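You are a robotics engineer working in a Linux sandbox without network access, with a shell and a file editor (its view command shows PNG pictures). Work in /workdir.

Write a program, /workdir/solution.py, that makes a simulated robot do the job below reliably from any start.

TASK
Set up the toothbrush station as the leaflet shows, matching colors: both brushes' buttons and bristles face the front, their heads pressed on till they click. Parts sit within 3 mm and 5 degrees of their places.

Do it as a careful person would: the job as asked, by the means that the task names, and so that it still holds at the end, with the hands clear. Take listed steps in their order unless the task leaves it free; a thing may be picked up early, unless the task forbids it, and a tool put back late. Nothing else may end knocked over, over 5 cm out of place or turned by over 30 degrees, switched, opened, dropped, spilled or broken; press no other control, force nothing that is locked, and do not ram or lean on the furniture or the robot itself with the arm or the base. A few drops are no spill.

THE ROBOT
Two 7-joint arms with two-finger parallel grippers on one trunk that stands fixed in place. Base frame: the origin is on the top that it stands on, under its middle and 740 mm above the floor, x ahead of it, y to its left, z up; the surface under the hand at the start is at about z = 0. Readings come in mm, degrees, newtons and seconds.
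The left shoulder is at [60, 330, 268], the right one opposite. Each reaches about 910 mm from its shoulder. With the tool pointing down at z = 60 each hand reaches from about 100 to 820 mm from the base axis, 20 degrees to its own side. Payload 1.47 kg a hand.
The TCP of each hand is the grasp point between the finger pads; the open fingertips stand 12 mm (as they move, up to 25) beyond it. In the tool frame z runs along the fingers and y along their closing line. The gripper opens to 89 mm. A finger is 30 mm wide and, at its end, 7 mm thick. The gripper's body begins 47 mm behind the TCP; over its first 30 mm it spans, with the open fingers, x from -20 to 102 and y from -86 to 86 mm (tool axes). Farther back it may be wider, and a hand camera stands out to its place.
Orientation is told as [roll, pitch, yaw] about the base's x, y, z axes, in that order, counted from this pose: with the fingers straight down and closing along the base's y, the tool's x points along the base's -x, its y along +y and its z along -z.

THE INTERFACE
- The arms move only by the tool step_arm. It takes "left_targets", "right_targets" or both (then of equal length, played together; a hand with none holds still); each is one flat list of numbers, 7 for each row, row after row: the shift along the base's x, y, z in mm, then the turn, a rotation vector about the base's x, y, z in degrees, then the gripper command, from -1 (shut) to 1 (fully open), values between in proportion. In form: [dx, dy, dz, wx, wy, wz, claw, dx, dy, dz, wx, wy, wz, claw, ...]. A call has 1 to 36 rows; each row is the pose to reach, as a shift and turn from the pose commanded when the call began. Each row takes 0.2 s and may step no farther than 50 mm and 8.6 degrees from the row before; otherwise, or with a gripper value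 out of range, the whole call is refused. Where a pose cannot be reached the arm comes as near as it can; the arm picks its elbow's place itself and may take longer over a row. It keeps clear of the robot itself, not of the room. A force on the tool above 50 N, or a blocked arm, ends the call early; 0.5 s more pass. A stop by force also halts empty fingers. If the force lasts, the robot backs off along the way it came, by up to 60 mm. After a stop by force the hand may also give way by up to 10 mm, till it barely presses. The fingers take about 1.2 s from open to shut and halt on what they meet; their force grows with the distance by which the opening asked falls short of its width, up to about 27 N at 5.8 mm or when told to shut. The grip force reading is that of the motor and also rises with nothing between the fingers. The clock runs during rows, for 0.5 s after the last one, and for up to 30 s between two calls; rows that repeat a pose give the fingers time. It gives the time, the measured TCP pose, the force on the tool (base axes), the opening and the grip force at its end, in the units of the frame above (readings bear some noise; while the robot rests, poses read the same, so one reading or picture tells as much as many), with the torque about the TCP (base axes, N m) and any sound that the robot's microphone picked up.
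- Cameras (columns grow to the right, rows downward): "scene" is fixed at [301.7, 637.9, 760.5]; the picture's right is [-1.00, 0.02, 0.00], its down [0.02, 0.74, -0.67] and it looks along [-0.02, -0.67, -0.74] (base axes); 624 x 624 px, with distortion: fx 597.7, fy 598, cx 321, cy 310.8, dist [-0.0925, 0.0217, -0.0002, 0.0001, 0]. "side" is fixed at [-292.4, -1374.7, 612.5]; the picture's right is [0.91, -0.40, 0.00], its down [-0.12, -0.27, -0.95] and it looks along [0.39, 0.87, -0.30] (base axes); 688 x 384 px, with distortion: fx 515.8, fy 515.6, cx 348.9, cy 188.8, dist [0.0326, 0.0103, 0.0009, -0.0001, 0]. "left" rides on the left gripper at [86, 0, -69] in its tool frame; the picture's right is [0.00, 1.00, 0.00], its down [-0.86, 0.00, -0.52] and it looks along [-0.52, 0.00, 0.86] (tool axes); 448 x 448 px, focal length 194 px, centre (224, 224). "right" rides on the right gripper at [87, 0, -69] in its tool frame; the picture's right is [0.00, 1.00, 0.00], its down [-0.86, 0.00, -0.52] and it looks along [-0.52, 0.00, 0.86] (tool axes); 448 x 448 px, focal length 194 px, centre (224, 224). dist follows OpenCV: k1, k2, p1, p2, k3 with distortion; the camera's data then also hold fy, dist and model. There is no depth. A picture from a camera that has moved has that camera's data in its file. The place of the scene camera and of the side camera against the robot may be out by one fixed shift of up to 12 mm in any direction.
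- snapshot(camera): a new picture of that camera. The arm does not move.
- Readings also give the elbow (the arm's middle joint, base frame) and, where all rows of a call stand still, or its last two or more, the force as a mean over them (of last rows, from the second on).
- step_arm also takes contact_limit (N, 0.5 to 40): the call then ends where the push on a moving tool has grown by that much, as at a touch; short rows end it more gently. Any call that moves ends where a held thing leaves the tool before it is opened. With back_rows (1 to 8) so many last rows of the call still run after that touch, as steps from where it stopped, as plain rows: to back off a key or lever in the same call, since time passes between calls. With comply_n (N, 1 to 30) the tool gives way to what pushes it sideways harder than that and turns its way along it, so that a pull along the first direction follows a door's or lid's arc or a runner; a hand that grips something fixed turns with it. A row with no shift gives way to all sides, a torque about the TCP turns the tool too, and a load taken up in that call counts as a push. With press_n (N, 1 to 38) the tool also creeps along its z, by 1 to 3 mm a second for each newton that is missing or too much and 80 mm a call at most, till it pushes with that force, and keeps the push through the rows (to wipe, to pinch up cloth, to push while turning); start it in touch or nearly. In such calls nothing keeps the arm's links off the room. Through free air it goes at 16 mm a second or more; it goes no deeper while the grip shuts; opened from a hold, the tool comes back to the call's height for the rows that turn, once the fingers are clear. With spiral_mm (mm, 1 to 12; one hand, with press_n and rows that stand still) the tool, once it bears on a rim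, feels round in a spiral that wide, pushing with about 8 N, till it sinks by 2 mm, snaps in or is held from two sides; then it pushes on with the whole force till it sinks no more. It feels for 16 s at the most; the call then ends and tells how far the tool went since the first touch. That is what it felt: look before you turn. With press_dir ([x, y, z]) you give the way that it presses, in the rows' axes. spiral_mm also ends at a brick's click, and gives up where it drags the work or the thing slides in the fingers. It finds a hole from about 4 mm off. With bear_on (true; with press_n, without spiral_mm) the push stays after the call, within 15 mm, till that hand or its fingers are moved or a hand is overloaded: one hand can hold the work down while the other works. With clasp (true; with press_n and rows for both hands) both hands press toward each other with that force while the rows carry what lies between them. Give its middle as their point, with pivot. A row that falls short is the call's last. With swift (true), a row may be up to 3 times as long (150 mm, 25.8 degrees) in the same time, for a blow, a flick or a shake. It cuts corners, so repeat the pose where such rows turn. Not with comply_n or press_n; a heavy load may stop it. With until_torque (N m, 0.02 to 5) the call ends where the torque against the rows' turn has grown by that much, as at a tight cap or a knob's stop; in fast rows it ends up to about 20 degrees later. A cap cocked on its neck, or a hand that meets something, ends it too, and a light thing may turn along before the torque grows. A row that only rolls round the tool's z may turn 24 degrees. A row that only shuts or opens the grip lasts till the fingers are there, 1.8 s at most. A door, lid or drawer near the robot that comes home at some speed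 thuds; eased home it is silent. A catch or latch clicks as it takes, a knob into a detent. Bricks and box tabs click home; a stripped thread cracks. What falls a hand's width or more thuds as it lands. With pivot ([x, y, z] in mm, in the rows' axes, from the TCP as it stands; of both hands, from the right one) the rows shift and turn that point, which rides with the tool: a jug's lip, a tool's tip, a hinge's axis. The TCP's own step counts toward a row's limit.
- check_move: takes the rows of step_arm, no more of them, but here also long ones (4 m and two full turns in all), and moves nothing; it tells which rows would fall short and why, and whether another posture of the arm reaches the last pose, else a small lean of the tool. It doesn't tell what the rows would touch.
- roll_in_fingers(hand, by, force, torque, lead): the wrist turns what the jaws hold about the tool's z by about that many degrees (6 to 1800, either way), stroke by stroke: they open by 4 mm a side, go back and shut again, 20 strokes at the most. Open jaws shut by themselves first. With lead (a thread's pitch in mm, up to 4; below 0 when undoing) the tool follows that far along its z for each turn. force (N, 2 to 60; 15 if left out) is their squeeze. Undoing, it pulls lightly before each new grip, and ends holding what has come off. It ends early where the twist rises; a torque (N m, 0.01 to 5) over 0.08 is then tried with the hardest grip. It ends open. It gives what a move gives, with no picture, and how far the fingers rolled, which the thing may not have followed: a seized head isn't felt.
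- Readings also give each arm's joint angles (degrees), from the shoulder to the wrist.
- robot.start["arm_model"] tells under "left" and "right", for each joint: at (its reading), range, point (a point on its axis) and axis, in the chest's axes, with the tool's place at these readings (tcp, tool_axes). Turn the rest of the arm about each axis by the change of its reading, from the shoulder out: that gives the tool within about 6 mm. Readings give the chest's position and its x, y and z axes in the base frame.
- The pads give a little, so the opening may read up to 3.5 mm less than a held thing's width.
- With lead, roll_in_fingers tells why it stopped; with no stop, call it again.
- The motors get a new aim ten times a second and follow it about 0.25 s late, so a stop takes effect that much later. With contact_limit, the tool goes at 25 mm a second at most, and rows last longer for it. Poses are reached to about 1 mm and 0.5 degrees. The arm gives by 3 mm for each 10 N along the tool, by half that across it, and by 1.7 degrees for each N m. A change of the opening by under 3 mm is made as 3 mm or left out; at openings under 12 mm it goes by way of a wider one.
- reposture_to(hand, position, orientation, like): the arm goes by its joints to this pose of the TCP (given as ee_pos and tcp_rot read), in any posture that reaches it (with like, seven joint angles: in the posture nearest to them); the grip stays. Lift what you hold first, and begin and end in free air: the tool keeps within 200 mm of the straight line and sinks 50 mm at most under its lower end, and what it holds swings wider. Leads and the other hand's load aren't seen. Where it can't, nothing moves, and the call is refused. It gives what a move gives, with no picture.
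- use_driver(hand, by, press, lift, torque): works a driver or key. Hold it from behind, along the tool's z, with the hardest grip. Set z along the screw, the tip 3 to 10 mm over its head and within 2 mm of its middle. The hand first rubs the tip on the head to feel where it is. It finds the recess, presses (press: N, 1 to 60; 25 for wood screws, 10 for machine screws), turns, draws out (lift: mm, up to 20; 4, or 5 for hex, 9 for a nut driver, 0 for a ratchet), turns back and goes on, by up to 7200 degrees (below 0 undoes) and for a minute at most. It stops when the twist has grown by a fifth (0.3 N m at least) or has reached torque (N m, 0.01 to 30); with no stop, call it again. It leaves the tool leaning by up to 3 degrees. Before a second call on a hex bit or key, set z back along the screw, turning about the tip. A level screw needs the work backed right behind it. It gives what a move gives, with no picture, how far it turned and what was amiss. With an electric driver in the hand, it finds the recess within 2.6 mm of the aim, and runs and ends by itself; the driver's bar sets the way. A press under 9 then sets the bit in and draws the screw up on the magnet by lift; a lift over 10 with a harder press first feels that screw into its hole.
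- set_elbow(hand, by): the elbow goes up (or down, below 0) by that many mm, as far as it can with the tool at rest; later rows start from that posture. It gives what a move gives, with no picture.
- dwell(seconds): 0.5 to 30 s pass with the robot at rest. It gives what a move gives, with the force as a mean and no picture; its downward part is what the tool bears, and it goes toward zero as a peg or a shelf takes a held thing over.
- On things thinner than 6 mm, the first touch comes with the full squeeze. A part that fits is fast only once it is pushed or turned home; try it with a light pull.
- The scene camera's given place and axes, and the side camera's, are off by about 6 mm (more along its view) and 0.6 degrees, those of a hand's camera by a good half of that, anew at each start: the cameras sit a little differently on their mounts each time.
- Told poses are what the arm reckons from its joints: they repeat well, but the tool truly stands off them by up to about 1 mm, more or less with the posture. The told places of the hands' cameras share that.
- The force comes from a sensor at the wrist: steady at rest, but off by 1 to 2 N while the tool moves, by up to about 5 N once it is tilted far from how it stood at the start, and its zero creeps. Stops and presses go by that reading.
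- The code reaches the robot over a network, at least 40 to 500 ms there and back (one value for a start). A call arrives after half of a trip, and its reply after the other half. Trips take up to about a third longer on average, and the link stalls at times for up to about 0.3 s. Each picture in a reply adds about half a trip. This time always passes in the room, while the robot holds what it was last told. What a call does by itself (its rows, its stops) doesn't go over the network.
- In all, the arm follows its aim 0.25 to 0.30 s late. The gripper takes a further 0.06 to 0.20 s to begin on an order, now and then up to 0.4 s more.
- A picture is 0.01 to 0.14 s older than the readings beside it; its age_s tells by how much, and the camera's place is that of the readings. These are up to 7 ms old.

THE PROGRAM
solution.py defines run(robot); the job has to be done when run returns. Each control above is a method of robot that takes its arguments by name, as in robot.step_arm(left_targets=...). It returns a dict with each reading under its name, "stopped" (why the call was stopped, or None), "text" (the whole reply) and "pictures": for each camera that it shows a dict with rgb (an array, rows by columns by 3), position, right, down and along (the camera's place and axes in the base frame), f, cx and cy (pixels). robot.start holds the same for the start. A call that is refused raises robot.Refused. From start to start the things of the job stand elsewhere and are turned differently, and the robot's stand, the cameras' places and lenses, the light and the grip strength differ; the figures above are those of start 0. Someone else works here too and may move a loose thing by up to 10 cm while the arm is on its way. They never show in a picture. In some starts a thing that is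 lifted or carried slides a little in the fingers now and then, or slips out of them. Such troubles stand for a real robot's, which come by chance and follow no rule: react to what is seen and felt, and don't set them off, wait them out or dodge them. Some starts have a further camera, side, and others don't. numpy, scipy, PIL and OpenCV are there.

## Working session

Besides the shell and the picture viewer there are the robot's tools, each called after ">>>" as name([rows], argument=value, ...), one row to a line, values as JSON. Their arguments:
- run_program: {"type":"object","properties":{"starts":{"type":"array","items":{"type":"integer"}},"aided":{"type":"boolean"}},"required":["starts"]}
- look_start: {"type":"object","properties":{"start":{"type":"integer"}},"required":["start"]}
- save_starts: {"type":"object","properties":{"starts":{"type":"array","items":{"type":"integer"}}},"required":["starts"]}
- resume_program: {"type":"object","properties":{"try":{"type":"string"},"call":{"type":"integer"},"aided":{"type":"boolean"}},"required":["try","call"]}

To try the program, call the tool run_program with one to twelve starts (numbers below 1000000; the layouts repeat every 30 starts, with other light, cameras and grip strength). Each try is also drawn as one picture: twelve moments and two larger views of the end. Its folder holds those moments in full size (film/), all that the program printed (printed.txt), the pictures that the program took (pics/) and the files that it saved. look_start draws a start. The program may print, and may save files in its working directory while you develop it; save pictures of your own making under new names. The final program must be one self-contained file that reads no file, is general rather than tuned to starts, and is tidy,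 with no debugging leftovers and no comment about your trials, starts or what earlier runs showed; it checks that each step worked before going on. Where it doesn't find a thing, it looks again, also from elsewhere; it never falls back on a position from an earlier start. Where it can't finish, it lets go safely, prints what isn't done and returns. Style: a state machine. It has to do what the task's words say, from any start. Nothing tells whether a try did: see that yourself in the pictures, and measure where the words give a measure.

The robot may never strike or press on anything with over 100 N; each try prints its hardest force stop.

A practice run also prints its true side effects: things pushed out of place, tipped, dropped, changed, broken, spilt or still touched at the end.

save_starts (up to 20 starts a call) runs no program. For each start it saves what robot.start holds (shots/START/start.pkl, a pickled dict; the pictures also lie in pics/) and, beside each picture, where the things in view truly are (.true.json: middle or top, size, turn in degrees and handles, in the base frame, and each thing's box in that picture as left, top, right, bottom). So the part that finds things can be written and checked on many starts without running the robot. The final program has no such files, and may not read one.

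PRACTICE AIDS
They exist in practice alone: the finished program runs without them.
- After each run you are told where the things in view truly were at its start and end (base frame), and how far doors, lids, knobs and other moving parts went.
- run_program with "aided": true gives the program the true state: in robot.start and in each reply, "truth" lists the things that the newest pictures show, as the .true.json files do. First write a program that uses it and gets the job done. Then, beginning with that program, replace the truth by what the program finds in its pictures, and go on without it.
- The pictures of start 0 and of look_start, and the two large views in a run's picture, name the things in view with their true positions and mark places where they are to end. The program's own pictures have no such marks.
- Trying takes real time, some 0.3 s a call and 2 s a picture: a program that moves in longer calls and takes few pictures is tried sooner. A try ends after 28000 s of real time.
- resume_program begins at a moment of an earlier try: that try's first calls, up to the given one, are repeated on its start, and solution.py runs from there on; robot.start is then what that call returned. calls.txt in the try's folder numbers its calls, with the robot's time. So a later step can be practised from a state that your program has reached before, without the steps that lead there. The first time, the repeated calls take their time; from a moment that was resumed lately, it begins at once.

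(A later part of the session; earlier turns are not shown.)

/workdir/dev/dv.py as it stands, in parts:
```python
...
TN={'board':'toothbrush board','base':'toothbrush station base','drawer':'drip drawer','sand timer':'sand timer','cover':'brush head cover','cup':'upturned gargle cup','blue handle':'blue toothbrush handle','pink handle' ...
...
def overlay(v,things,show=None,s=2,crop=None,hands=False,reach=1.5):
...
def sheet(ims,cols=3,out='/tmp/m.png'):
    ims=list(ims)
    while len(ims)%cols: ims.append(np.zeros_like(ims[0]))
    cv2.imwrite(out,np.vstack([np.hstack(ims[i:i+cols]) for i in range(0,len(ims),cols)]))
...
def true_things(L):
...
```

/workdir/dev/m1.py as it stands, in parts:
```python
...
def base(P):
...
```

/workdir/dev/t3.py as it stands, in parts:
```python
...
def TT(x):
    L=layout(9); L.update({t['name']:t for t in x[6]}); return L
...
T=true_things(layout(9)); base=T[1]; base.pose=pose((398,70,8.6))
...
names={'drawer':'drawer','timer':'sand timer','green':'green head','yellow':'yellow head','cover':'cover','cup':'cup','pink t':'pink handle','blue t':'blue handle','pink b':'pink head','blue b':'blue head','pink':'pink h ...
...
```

View /tmp/m.png

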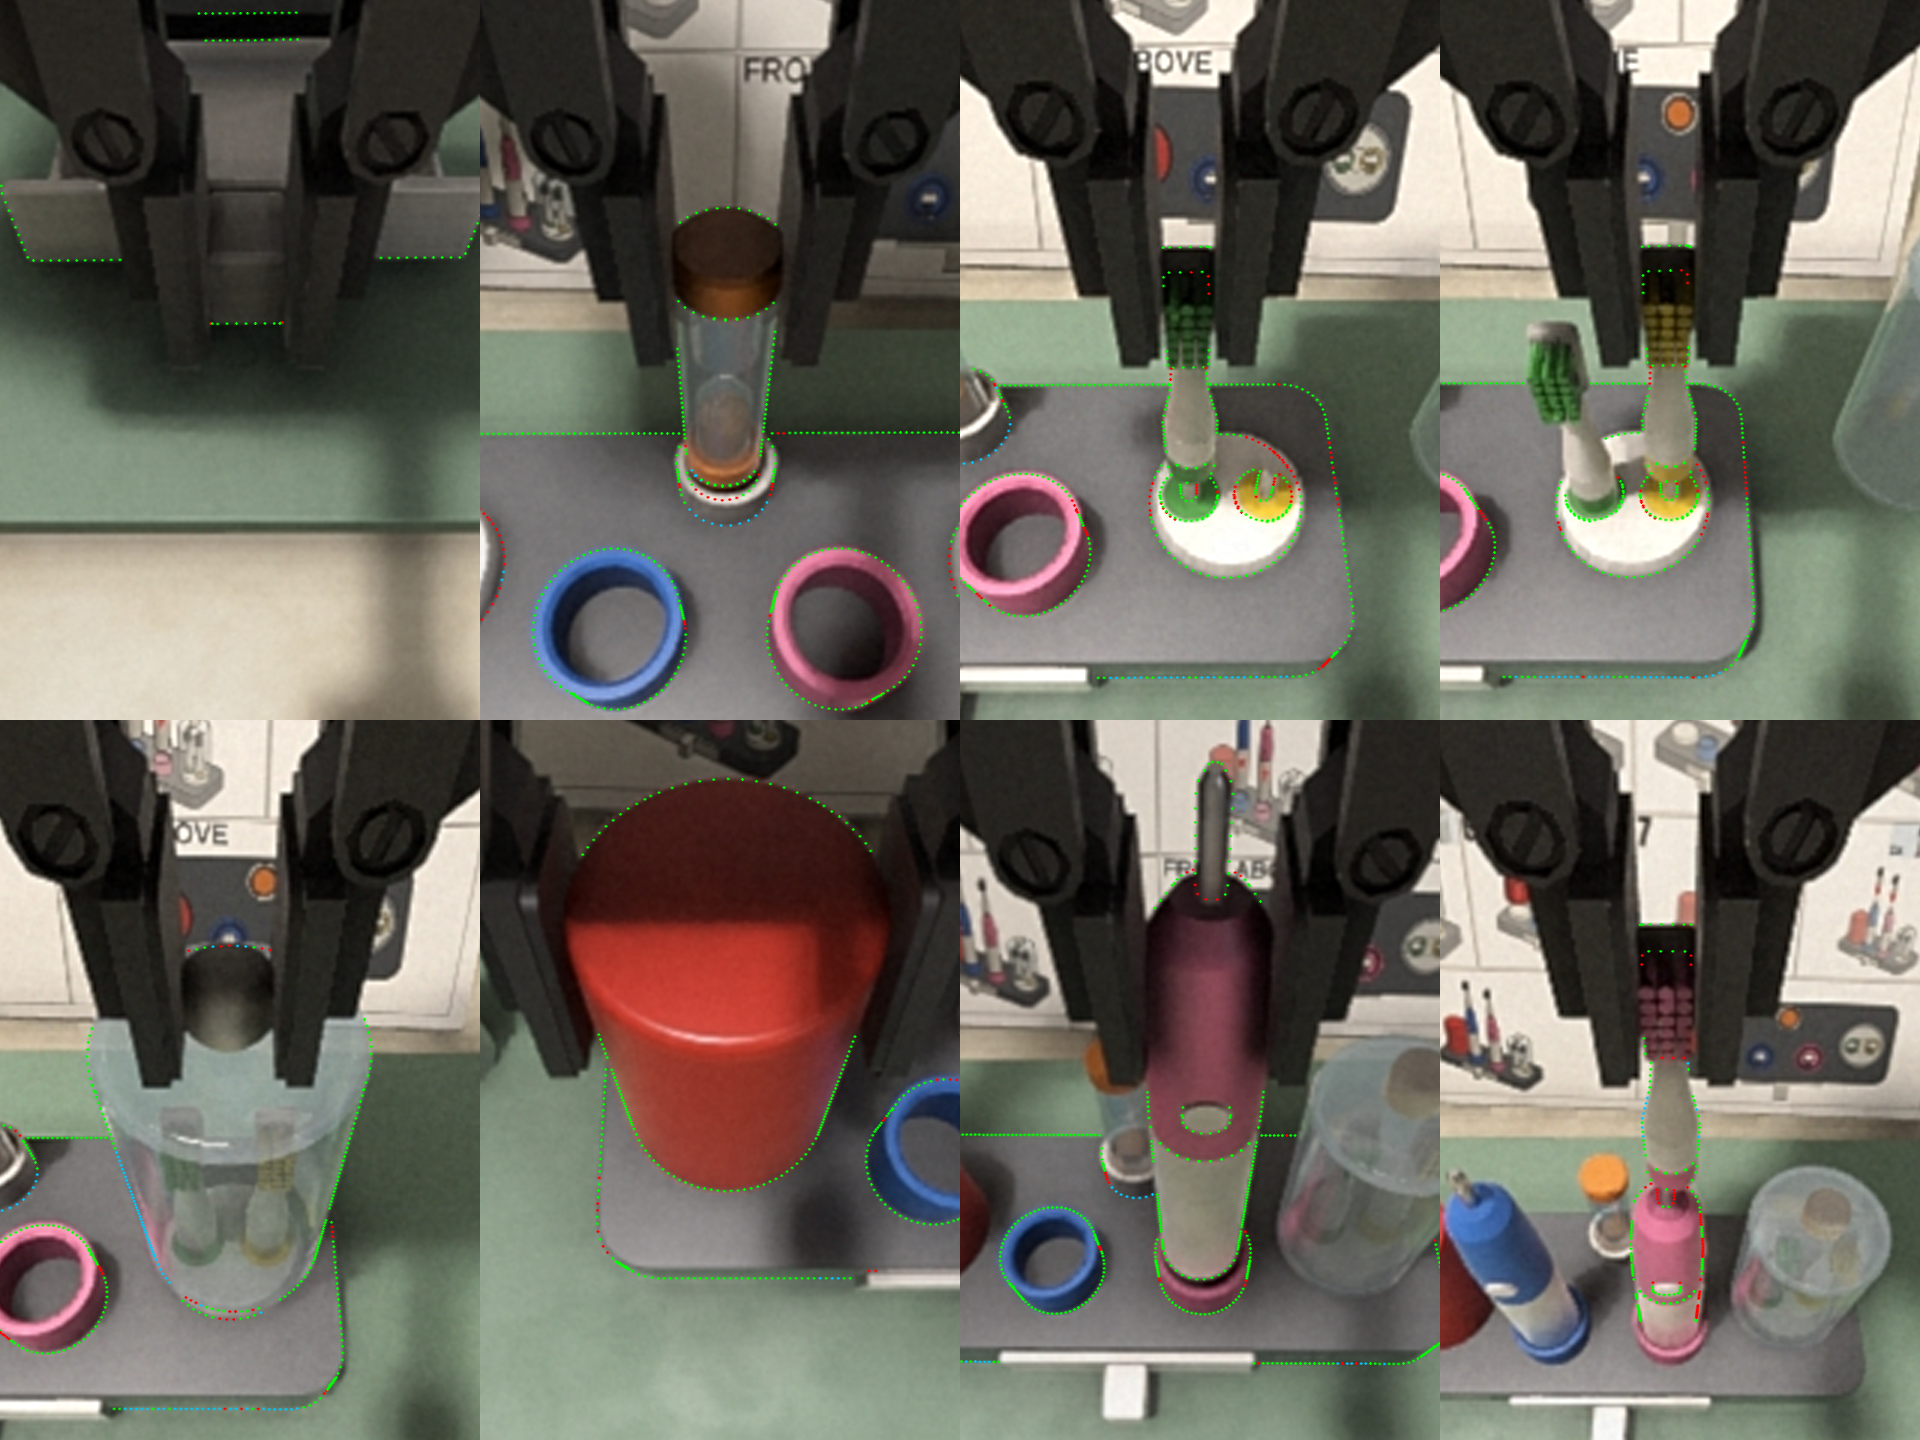

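```bash
cd /workdir/dev; cat > /tmp/d.py <<'E'
exec(open('/workdir/dev/t3.py').read().split("ims=[]")[0])
ims=[]
for x,v in zip(D,V):
    if (x[0],x[1]) not in [('009',3),('009',4),('009',5),('009',17),('009',19),('009',21)]: continue
    L=TT(x); T=true_things(L); T[1].pose=base.pose; th=next((t for t in T if t.name==names[x[3]]),None); print(L[TN[th.name]], x[5][x[2]+'_ee_pos'])
    ims.append(overlay(v,T,[th],s=4,crop=(159,140,289,300)))
sheet(ims,3)
E
cp /tmp/d.py d_.py; python3 d_.py | tail -6
```

```text
{'name': 'sand timer', 'centre': [358.0, 241.0, 154.0], 'size': [22.0, 22.0, 80.0], 'yaw': -108.0, 'tilt': 1, 'foot_top_z': [113.0, 194.0]} [358.6, 240.9, 200.4]
{'name': 'sand timer', 'centre': [429.0, 71.0, 92.0], 'size': [22.0, 22.0, 80.0], 'yaw': -108.0, 'tilt': 1, 'foot_top_z': [52.0, 133.0]} [429.2, 70.3, 139.2]
{'name': 'sand timer', 'centre': [429.0, 70.0, 75.0], 'size': [22.0, 22.0, 80.0], 'yaw': -108.0, 'tilt': 1, 'foot_top_z': [35.0, 115.0]} [429.4, 69.8, 121.7]
{'name': 'brush head cover', 'centre': [435.0, -128.0, 65.0], 'size': [58.0, 58.0, 110.0], 'yaw': 100.0, 'tilt': 0, 'foot_top_z': [10.0, 120.0]} [434.9, -127.7, 150.0]
{'name': 'brush head cover', 'centre': [435.0, -128.0, 195.0], 'size': [58.0, 58.0, 110.0], 'yaw': 100.0, 'tilt': 0, 'foot_top_z': [139.0, 250.0]} [434.1, -128.7, 260.4]
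{'name': 'brush head cover', 'centre': [399.0, -22.0, 109.0], 'size': [58.0, 58.0, 110.0], 'yaw': 100.0, 'tilt': 0, 'foot_top_z': [54.0, 165.0]} [398.2, -22.4, 175.3]
```

View /tmp/m.png

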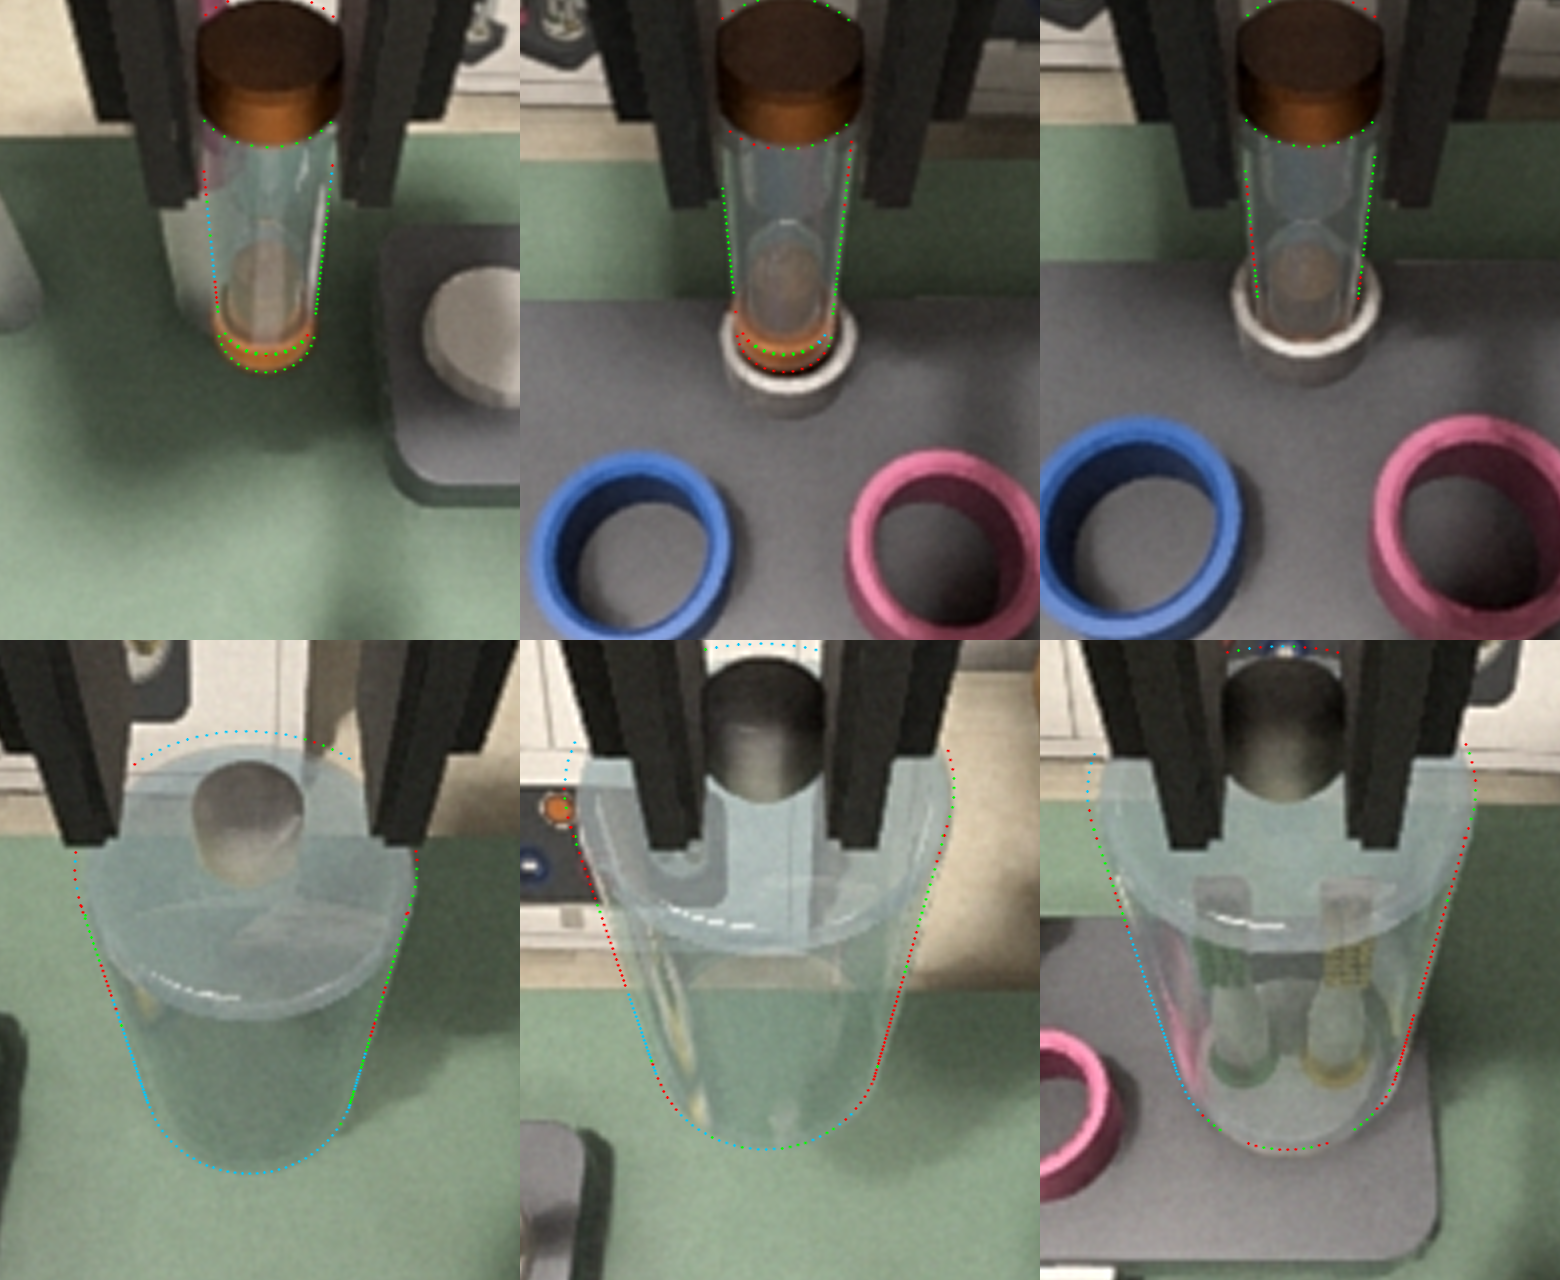

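```bash
cd /workdir; ls; ls dev src runs
```

```text
dev
pics
runs
shots
solution.py
src
start0
summ.py
dev:
P0.pkl
base.py
colors.py
d_.py
dv.py
e1.py
e2.py
e3.py
e4.py
e5.py
e6.py
e7.py
e8.py
e9.py
lay.py
lib.py
m1.py
m2.py
meas.py
mont.py
mounts.pkl
rect.py
t1.py
t2.py
t3.py

runs:
003_start0
004_start0
005_start0
006_start0
007_start2
008_start9
009_start9
010_start9
011_start9
012_start9
013_start9
014_start9

src:
a_geom.py
b_things.py
c_sight.py
```

```bash
cd /workdir; cat src/a_geom.py src/b_things.py
```

```text
"""Sets up the toothbrush station: a state machine over two arms, guided by the hand cameras."""
import heapq
import itertools
import re
from collections import Counter, namedtuple
from functools import cached_property, lru_cache

import cv2
import numpy as np
from scipy.spatial.transform import Rotation

# ---------------------------------------------------------------------- poses (4 x 4; mm and degrees)

X, Y, Z = np.eye(3)
SAME = np.eye(4)


def pose(at=(0, 0, 0), turn=(0, 0, 0)):
    """A pose from a place and a rotation vector."""
    out = np.eye(4)
    out[:3, :3] = cv2.Rodrigues(np.radians(np.array(turn, float)))[0]
    out[:3, 3] = at
    return out


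def spin(axis, angle):
    return pose(turn=axis * angle)


def inverse(p):
    out = np.eye(4)
    out[:3, :3] = p[:3, :3].T
    out[:3, 3] = -p[:3, :3].T @ p[:3, 3]
    return out


def apply(p, points):
    return np.asarray(points, float) @ p[:3, :3].T + p[:3, 3]


def unit(v):
    return v / np.maximum(np.linalg.norm(v, axis=-1, keepdims=True), 1e-9)


def turn_between(a, b):
    """The rotation vector, in base axes, that takes pose a's axes to pose b's."""
    return Rotation.from_matrix(b[:3, :3] @ a[:3, :3].T).as_rotvec(degrees=True)


def angle_between(a, b):
    return float(np.linalg.norm(turn_between(a, b)))


def distance(a, b):
    return float(np.linalg.norm(a[:3, 3] - b[:3, 3]))


def blend(a, b, share):
    out = pose(turn=turn_between(a, b) * share) @ a
    out[:3, 3] = a[:3, 3] + (b[:3, 3] - a[:3, 3]) * share
    return out


def lean(p):
    """The angle of a pose's z from straight up."""
    return float(np.degrees(np.arccos(np.clip(p[2, 2], -1, 1))))


def lean_and_yaw(p):
    """Splits a pose's turn into a yaw and the level rotation vector that then tips it."""
    tip = unit(np.cross(Z, p[:3, 2])) * lean(p)
    level = pose(turn=-tip) @ p
    return tip, float(np.degrees(np.arctan2(level[1, 0], level[0, 0])))


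def upright(p):
    return pose(p[:3, 3], Z * lean_and_yaw(p)[1])


def nearest_turn(angle, to=0.0):
    return to + (angle - to + 180) % 360 - 180


DOWN = spin(Y, 180)


def tool_pose(at, yaw=0.0, pitch=0.0, roll=0.0):
    return pose(at) @ spin(Z, yaw) @ spin(Y, pitch) @ spin(X, roll) @ DOWN


# ---------------------------------------------------------------------- convex solids

class Solid:
    """A convex solid lofted through a stack of outlines, with sample points along its edges."""

    def __init__(self, rings, material, step=2.0):
        rings = np.array(rings, float)
        k, n, _ = rings.shape
        self.rings, self.material, self.corners = rings, material, rings.reshape(-1, 3)
        self.middle = self.corners.mean(0)
        self.radius = np.linalg.norm(self.corners - self.middle, axis=1).max()
        ahead = np.roll(rings, -1, axis=1)
        sides = np.cross(ahead[:-1] - rings[:-1], rings[1:] - rings[:-1]).reshape(-1, 3)
        caps = [np.cross(r - r.mean(0), a - r.mean(0)).sum(0) for r, a in zip(rings[[0, -1]], ahead[[0, -1]])]
        anchors = np.vstack([rings[:-1].reshape(-1, 3), rings[0, :1], rings[-1, :1]])
        normals = unit(np.vstack([sides, caps]))
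        self.normals = normals * np.sign(((anchors - self.middle) * normals).sum(1))[:, None]
        self.offsets = (anchors * self.normals).sum(1)
        side = np.arange((k - 1) * n).reshape(k - 1, n)
        layers = np.vstack([np.full(n, side.size), side, np.full(n, side.size + 1)])
        starts = np.vstack([self.corners, rings[:-1].reshape(-1, 3)])
        spans = np.vstack([ahead.reshape(-1, 3), rings[1:].reshape(-1, 3)]) - starts
        faces = np.vstack([np.stack([layers[:-1].ravel(), layers[1:].ravel()], 1),
                           np.stack([side.ravel(), np.roll(side, 1, axis=1).ravel()], 1)])
        counts = np.maximum(1, np.round(np.linalg.norm(spans, axis=1) / step)).astype(int)
        edge = np.repeat(np.arange(len(counts)), counts)
        share = np.concatenate([(np.arange(c) + 0.5) / c for c in counts])
        self.points = starts[edge] + spans[edge] * share[:, None]
        self.spans = spans[edge] / counts[edge, None]
        self.faces = faces[edge]
        self.sharp = (self.normals[self.faces[:, 0]] * self.normals[self.faces[:, 1]]).sum(1) < 0.6

    def outline(self, eye):
        """Which edge samples lie on the silhouette or on a crease that faces the eye."""
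        front = (self.normals @ eye > self.offsets)[self.faces]
        return (front[:, 0] != front[:, 1]) | (self.sharp & front[:, 0])

    def hit(self, eye, rays):
        """How far along each unit ray the solid begins (inf where it is missed)."""
        depth = np.full(len(rays), np.inf)
        to = self.middle - eye
        near = np.flatnonzero(to @ to - (rays @ to) ** 2 < self.radius ** 2)
        if len(near):
            rate = rays[near] @ self.normals.T
            at = (self.offsets - self.normals @ eye) / np.where(rate == 0, 1e-12, rate)
            enter = np.where(rate < 0, at, -np.inf).max(1)
            leave = np.where(rate >= 0, at, np.inf).min(1)
            depth[near] = np.where((enter < leave) & (enter > 0), enter, np.inf)
        return depth

    def room(self, points):
        """A lower bound of each point's distance from the solid (below 0 inside)."""
        return (points @ self.normals.T - self.offsets).max(1)

    def skin(self, count):
        """Points spread over the surface, and their outward normals."""
        rings = np.vstack([self.rings[:1] * 0 + self.rings[0].mean(0), self.rings,
                           self.rings[:1] * 0 + self.rings[-1].mean(0)])
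        ahead = np.roll(rings, -1, axis=1)
        triangles = np.concatenate([np.stack([rings[:-1], ahead[:-1], rings[1:]], 2),
                                    np.stack([ahead[1:], rings[1:], ahead[:-1]], 2)]).reshape(-1, 3, 3)
        areas = np.linalg.norm(np.cross(triangles[:, 1] - triangles[:, 0], triangles[:, 2] - triangles[:, 0]), axis=1)
        chosen = np.searchsorted(np.cumsum(areas) / areas.sum(), (np.arange(count) + 0.5) / count)
        shares = np.random.default_rng(0).dirichlet(np.ones(3), count)
        points = (triangles[chosen] * shares[:, :, None]).sum(1)
        return points, self.normals[(points @ self.normals.T - self.offsets).argmax(1)]


def lathe(profile, material, place=SAME, sides=32):
    """A solid of revolution about z from (z, radius) pairs."""
    angles = np.arange(sides) * 2 * np.pi / sides
    grow = 2 / (1 + np.cos(np.pi / sides))
    rings = [np.stack([r * grow * np.cos(angles), r * grow * np.sin(angles), np.full(sides, z)], 1)
             for z, r in profile]
    return Solid(apply(place, rings), material)


def block(xs, ys, zs, material, corner=0.0, place=SAME, step=2.0):
    """A box whose edges along z are rounded by corner."""
    outline = [(xs[i] + corner * (np.cos(a) + 1 - 2 * i), ys[j] + corner * (np.sin(a) + 1 - 2 * j))
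               for quarter, (i, j) in enumerate([(1, 1), (0, 1), (0, 0), (1, 0)])
               for a in np.radians(90 * quarter + np.linspace(0, 90, 6 if corner else 1))]
    return Solid(apply(place, [[(x, y, z) for x, y in outline] for z in zs]), material, step)


def wedge(*layers):
    """A solid of the gripper through level rectangles, each given as (z, xs, ys)."""
    return Solid([[(xs[1], ys[1], z), (xs[0], ys[1], z), (xs[0], ys[0], z), (xs[1], ys[0], z)]
                  for z, xs, ys in layers], "hidden", step=50)


# ---------------------------------------------------------------------- the things and the gripper
# A part's own frame has its origin at its foot, x to its back, y to its left and z up.

BOARD_TOP = 8.0
BOARD_HALF = np.array([160.0, 390.0])
BASE_TOP = 26.0

# Where the fingers may take a part: a point on its axis, the width there, how far the tips go past the
# point, the yaws of the hand that are allowed (None: any) and a cost.
Hold = namedtuple("Hold", "at width depth yaws cost")

# Where a part belongs: on what, its place there, the way in and that way's length past the mouth.
Seat = namedtuple("Seat", "on at way length")


class Thing:
    """A rigid thing. Its pose is in the base frame, or in the tool's frame while an arm holds it."""

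    def __init__(self, name, solids, key=0, grain=4.0, holds=(), seat=None, faced=False):
        self.name, self.solids, self.holds, self.seat, self.faced = name, solids, holds, seat, faced
        self.key, self.grain = solids[key], grain
        self.pose = self.holder = None
        self.pivot = np.zeros(3)
        self.placed = False
        self.corners = np.vstack([s.corners for s in solids])
        low, high = self.corners.min(0), self.corners.max(0)
        self.middle, self.height = (low + high) / 2, high[2]

    @lru_cache(None)
    def cloud(self):
        """Surface points a few millimetres apart."""
        points = np.vstack([s.points for s in self.solids] + [s.skin(int(s.radius ** 2) + 20)[0] for s in self.solids])
        return points[np.unique(np.round(points / max(4.0, self.grain * 0.7)), axis=0, return_index=True)[1]]

    @lru_cache(None)
    def probes(self):
        """Surface points that show, with their normals and tints."""
        found = []
        for solid in self.solids:
            points, normals = solid.skin(max(32, 160 // len(self.solids), int(2 * solid.radius)))
            bare = np.all([other.room(points + normals * 0.5) > 0 for other in self.solids], axis=0)
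            tints = np.full(bare.sum(), TINT_OF[MATERIALS.index(solid.material)], np.int32)
            found.append((points[bare].astype(np.float32), normals[bare].astype(np.float32), tints))
        return [np.concatenate(column) for column in zip(*found)]


def make_board():
    return Thing("board", [block((-160, 160), (-390, 390), (-BOARD_TOP, 0), "board", 12, step=8)], grain=24, faced=True)


def make_base():
    solids = [lathe([(BASE_TOP, 18.5), (48, 18.5)], colour, pose((-18, y, 0)))
              for colour, y in (("pink", -30), ("blue", 30))]
    solids += [block((-50, 50), (-130, 130), (0, BASE_TOP), "grey", 15),
               block((-50.05, -49), (-46.2, 46.2), (4.2, 19), "black"),
               lathe([(BASE_TOP, 15), (42, 15)], "white", pose((31, 0, 0)))]
    solids += [lathe([(BASE_TOP, 25), (30, 25), (34, 23)], "white", pose((0, y, 0))) for y in (92, -92)]
    for colour, y in (("green", -80), ("yellow", -104)):
        solids += [lathe([(33, 9.3), (34.1, 9.3)], colour, pose((0, y, 0)), 16),
                   lathe([(34, 2.5), (48, 2.5), (50, 1)], "white", pose((0, y, 0)), 8)]
    return Thing("base", solids, grain=8, faced=True)


def make_drawer(base):
    solids = [block((0, 72.4), (-44.7, 44.7), (0, 12), "white", 3), block((-4, 0), (-50, 50), (0, 18.5), "white"),
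              block((-24, -4), (-8, 8), (0, 18), "white", 1)]
    holds = [Hold((-22.5, 0, 10), 16, 7, (0, 180), 0), Hold((-20, 0, 9), 16, 3, (0, 180), 2)]
    return Thing("drawer", solids, 0, 8, holds, Seat(base, (-50, 0, 4.2), X, 72.4), faced=True)


def make_timer(base):
    solids = [lathe([(71, 10.8), (79.5, 10.8)], "orange"), lathe([(0, 10.8), (8, 10.8)], "orange"),
              lathe([(8, 10.5), (71, 10.5)], "tube")]
    holds = [Hold((0, 0, 68), 21.6, 15, None, 0), Hold((0, 0, 45), 21.6, 10, None, 2),
             Hold((0, 0, 14), 21.6, 12, None, 3)]
    return Thing("sand timer", solids, 0, 4, holds, Seat(base, (31, 0, BASE_TOP), -Z, 16))


def make_head(colour, seat, depth):
    solids = [block((-11, -2.3), (-4, 4), (59.5, 76), colour), lathe([(0, 6.3), (1, 6.9), (10, 6.9)], colour, sides=16),
              lathe([(10, 7), (24, 7), (36, 4.6)], "white", sides=16), lathe([(36, 4.6), (54.5, 3.2)], "white", sides=16),
              block((-2.3, 2.6), (-5.3, 5.3), (54.5, 77.5), "white", 1.5)]
    holds = [Hold((0, 0, 70), 10.7, depth, (0, 180), 0), Hold((0, 0, 21), 14, 6, None, 30)]
    return Thing(colour + " head", solids, 0, 3, holds, seat, faced=True)


def make_cover(base):
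    solids = [lathe([(95.5, 8.7), (108, 8.7), (110, 6.7)], "white", sides=16), lathe([(0, 29), (95.5, 29)], "glass")]
    holds = [Hold((0, 0, 104), 17.5, 6, None, 0), Hold((0, 0, 72), 58, 12, None, 6)]
    return Thing("cover", solids, 0, 4, holds, Seat(base, (0, -92, BASE_TOP), -Z, 8))


def make_cup(base):
    holds = [Hold((0, 0, 68), 53.5, 12, None, 0), Hold((0, 0, 48), 54.5, 12, None, 2),
             Hold((0, 0, 16), 56, 12, None, 3)]
    return Thing("cup", [lathe([(0, 28.3), (78.5, 25.9), (80, 24.4)], "red")], 0, 8, holds,
                 Seat(base, (0, 92, BASE_TOP), -Z, 8))


def make_handle(colour, base, y):
    solids = [lathe([(85, 14), (110, 13.25), (139.6, 10.95), (146.6, 6.3)], colour),
              lathe([(0, 13), (2, 14), (85, 14)], "white"),
              lathe([(146.6, 2.5), (162.4, 2.5), (165, 1)], "steel", sides=8),
              lathe([(12, 5.1), (14.6, 5.1)], "white", pose((0, 0, 103.1), (0, -90, 0)), 16)]
    off_the_button = (0, 15, -15, 30, -30, 180, 165, -165, 150, -150)
    holds = [Hold((0, 0, 128), 24.4, 13, off_the_button, 0), Hold((0, 0, 66), 28, 8, None, 12)]
    return Thing(colour + " handle", solids, 0, 5, holds, Seat(base, (-18, y, BASE_TOP), -Z, 22), faced=True)


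def make_parts(base):
    """The parts in the leaflet's order."""
    handles = [make_handle("blue", base, 30), make_handle("pink", base, -30)]
    spares = [make_head(colour, Seat(base, (0, y, 34), -Z, 16), 5) for colour, y in (("green", -80), ("yellow", -104))]
    heads = [make_head(colour, Seat(handle, (0, 0, 146.6), -Z, 18.4), 13)
             for colour, handle in zip(("blue", "pink"), handles)]
    return [make_drawer(base), make_timer(base), *spares, make_cover(base), make_cup(base), *handles, *heads]


def tip_reach(gap):
    """How far the fingertips stand beyond the TCP at this opening."""
    return float(np.sqrt(55 ** 2 - (gap / 2 - 8.9) ** 2) - 30)


@lru_cache(None)
def gripper(gap):
    """The hand's solids in the tool frame, for an opening in whole millimetres."""
    tip, half, elbow, wide, link = tip_reach(gap), gap / 2, 53 + 0.4 * gap, (-15, 15), (-17, 17)
    solids = []
    for side in (1, -1):
        def across(inner, outer):
            return sorted((side * inner, side * outer))
        solids += [wedge((tip - 6, wide, across(half, half + 7)), (tip, wide, across(half, half + 7))),
                   wedge((tip - 38, wide, across(half, half + 12)), (tip - 6, wide, across(half, half + 12))),
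                   wedge((tip - 58, link, across(half, elbow)), (tip - 38, link, across(half, half + 18))),
                   wedge((-70, link, across(10, elbow)), (tip - 58, link, across(half, elbow)))]
    return solids + [wedge((-130, (-37, 37), (-52, 52)), (-47, (-25, 25), (-52, 52))),
                     wedge((-120, (-60, -30), (-25, 25)), (-75, (-60, -30), (-25, 25))),
                     wedge((-130, (30, 108), (-16, 16)), (-96, (30, 108), (-16, 16)), (-58, (68, 108), (-16, 16))),
                     lathe([(-300, 62), (-170, 62), (-130, 48)], "hidden", sides=8)]
```

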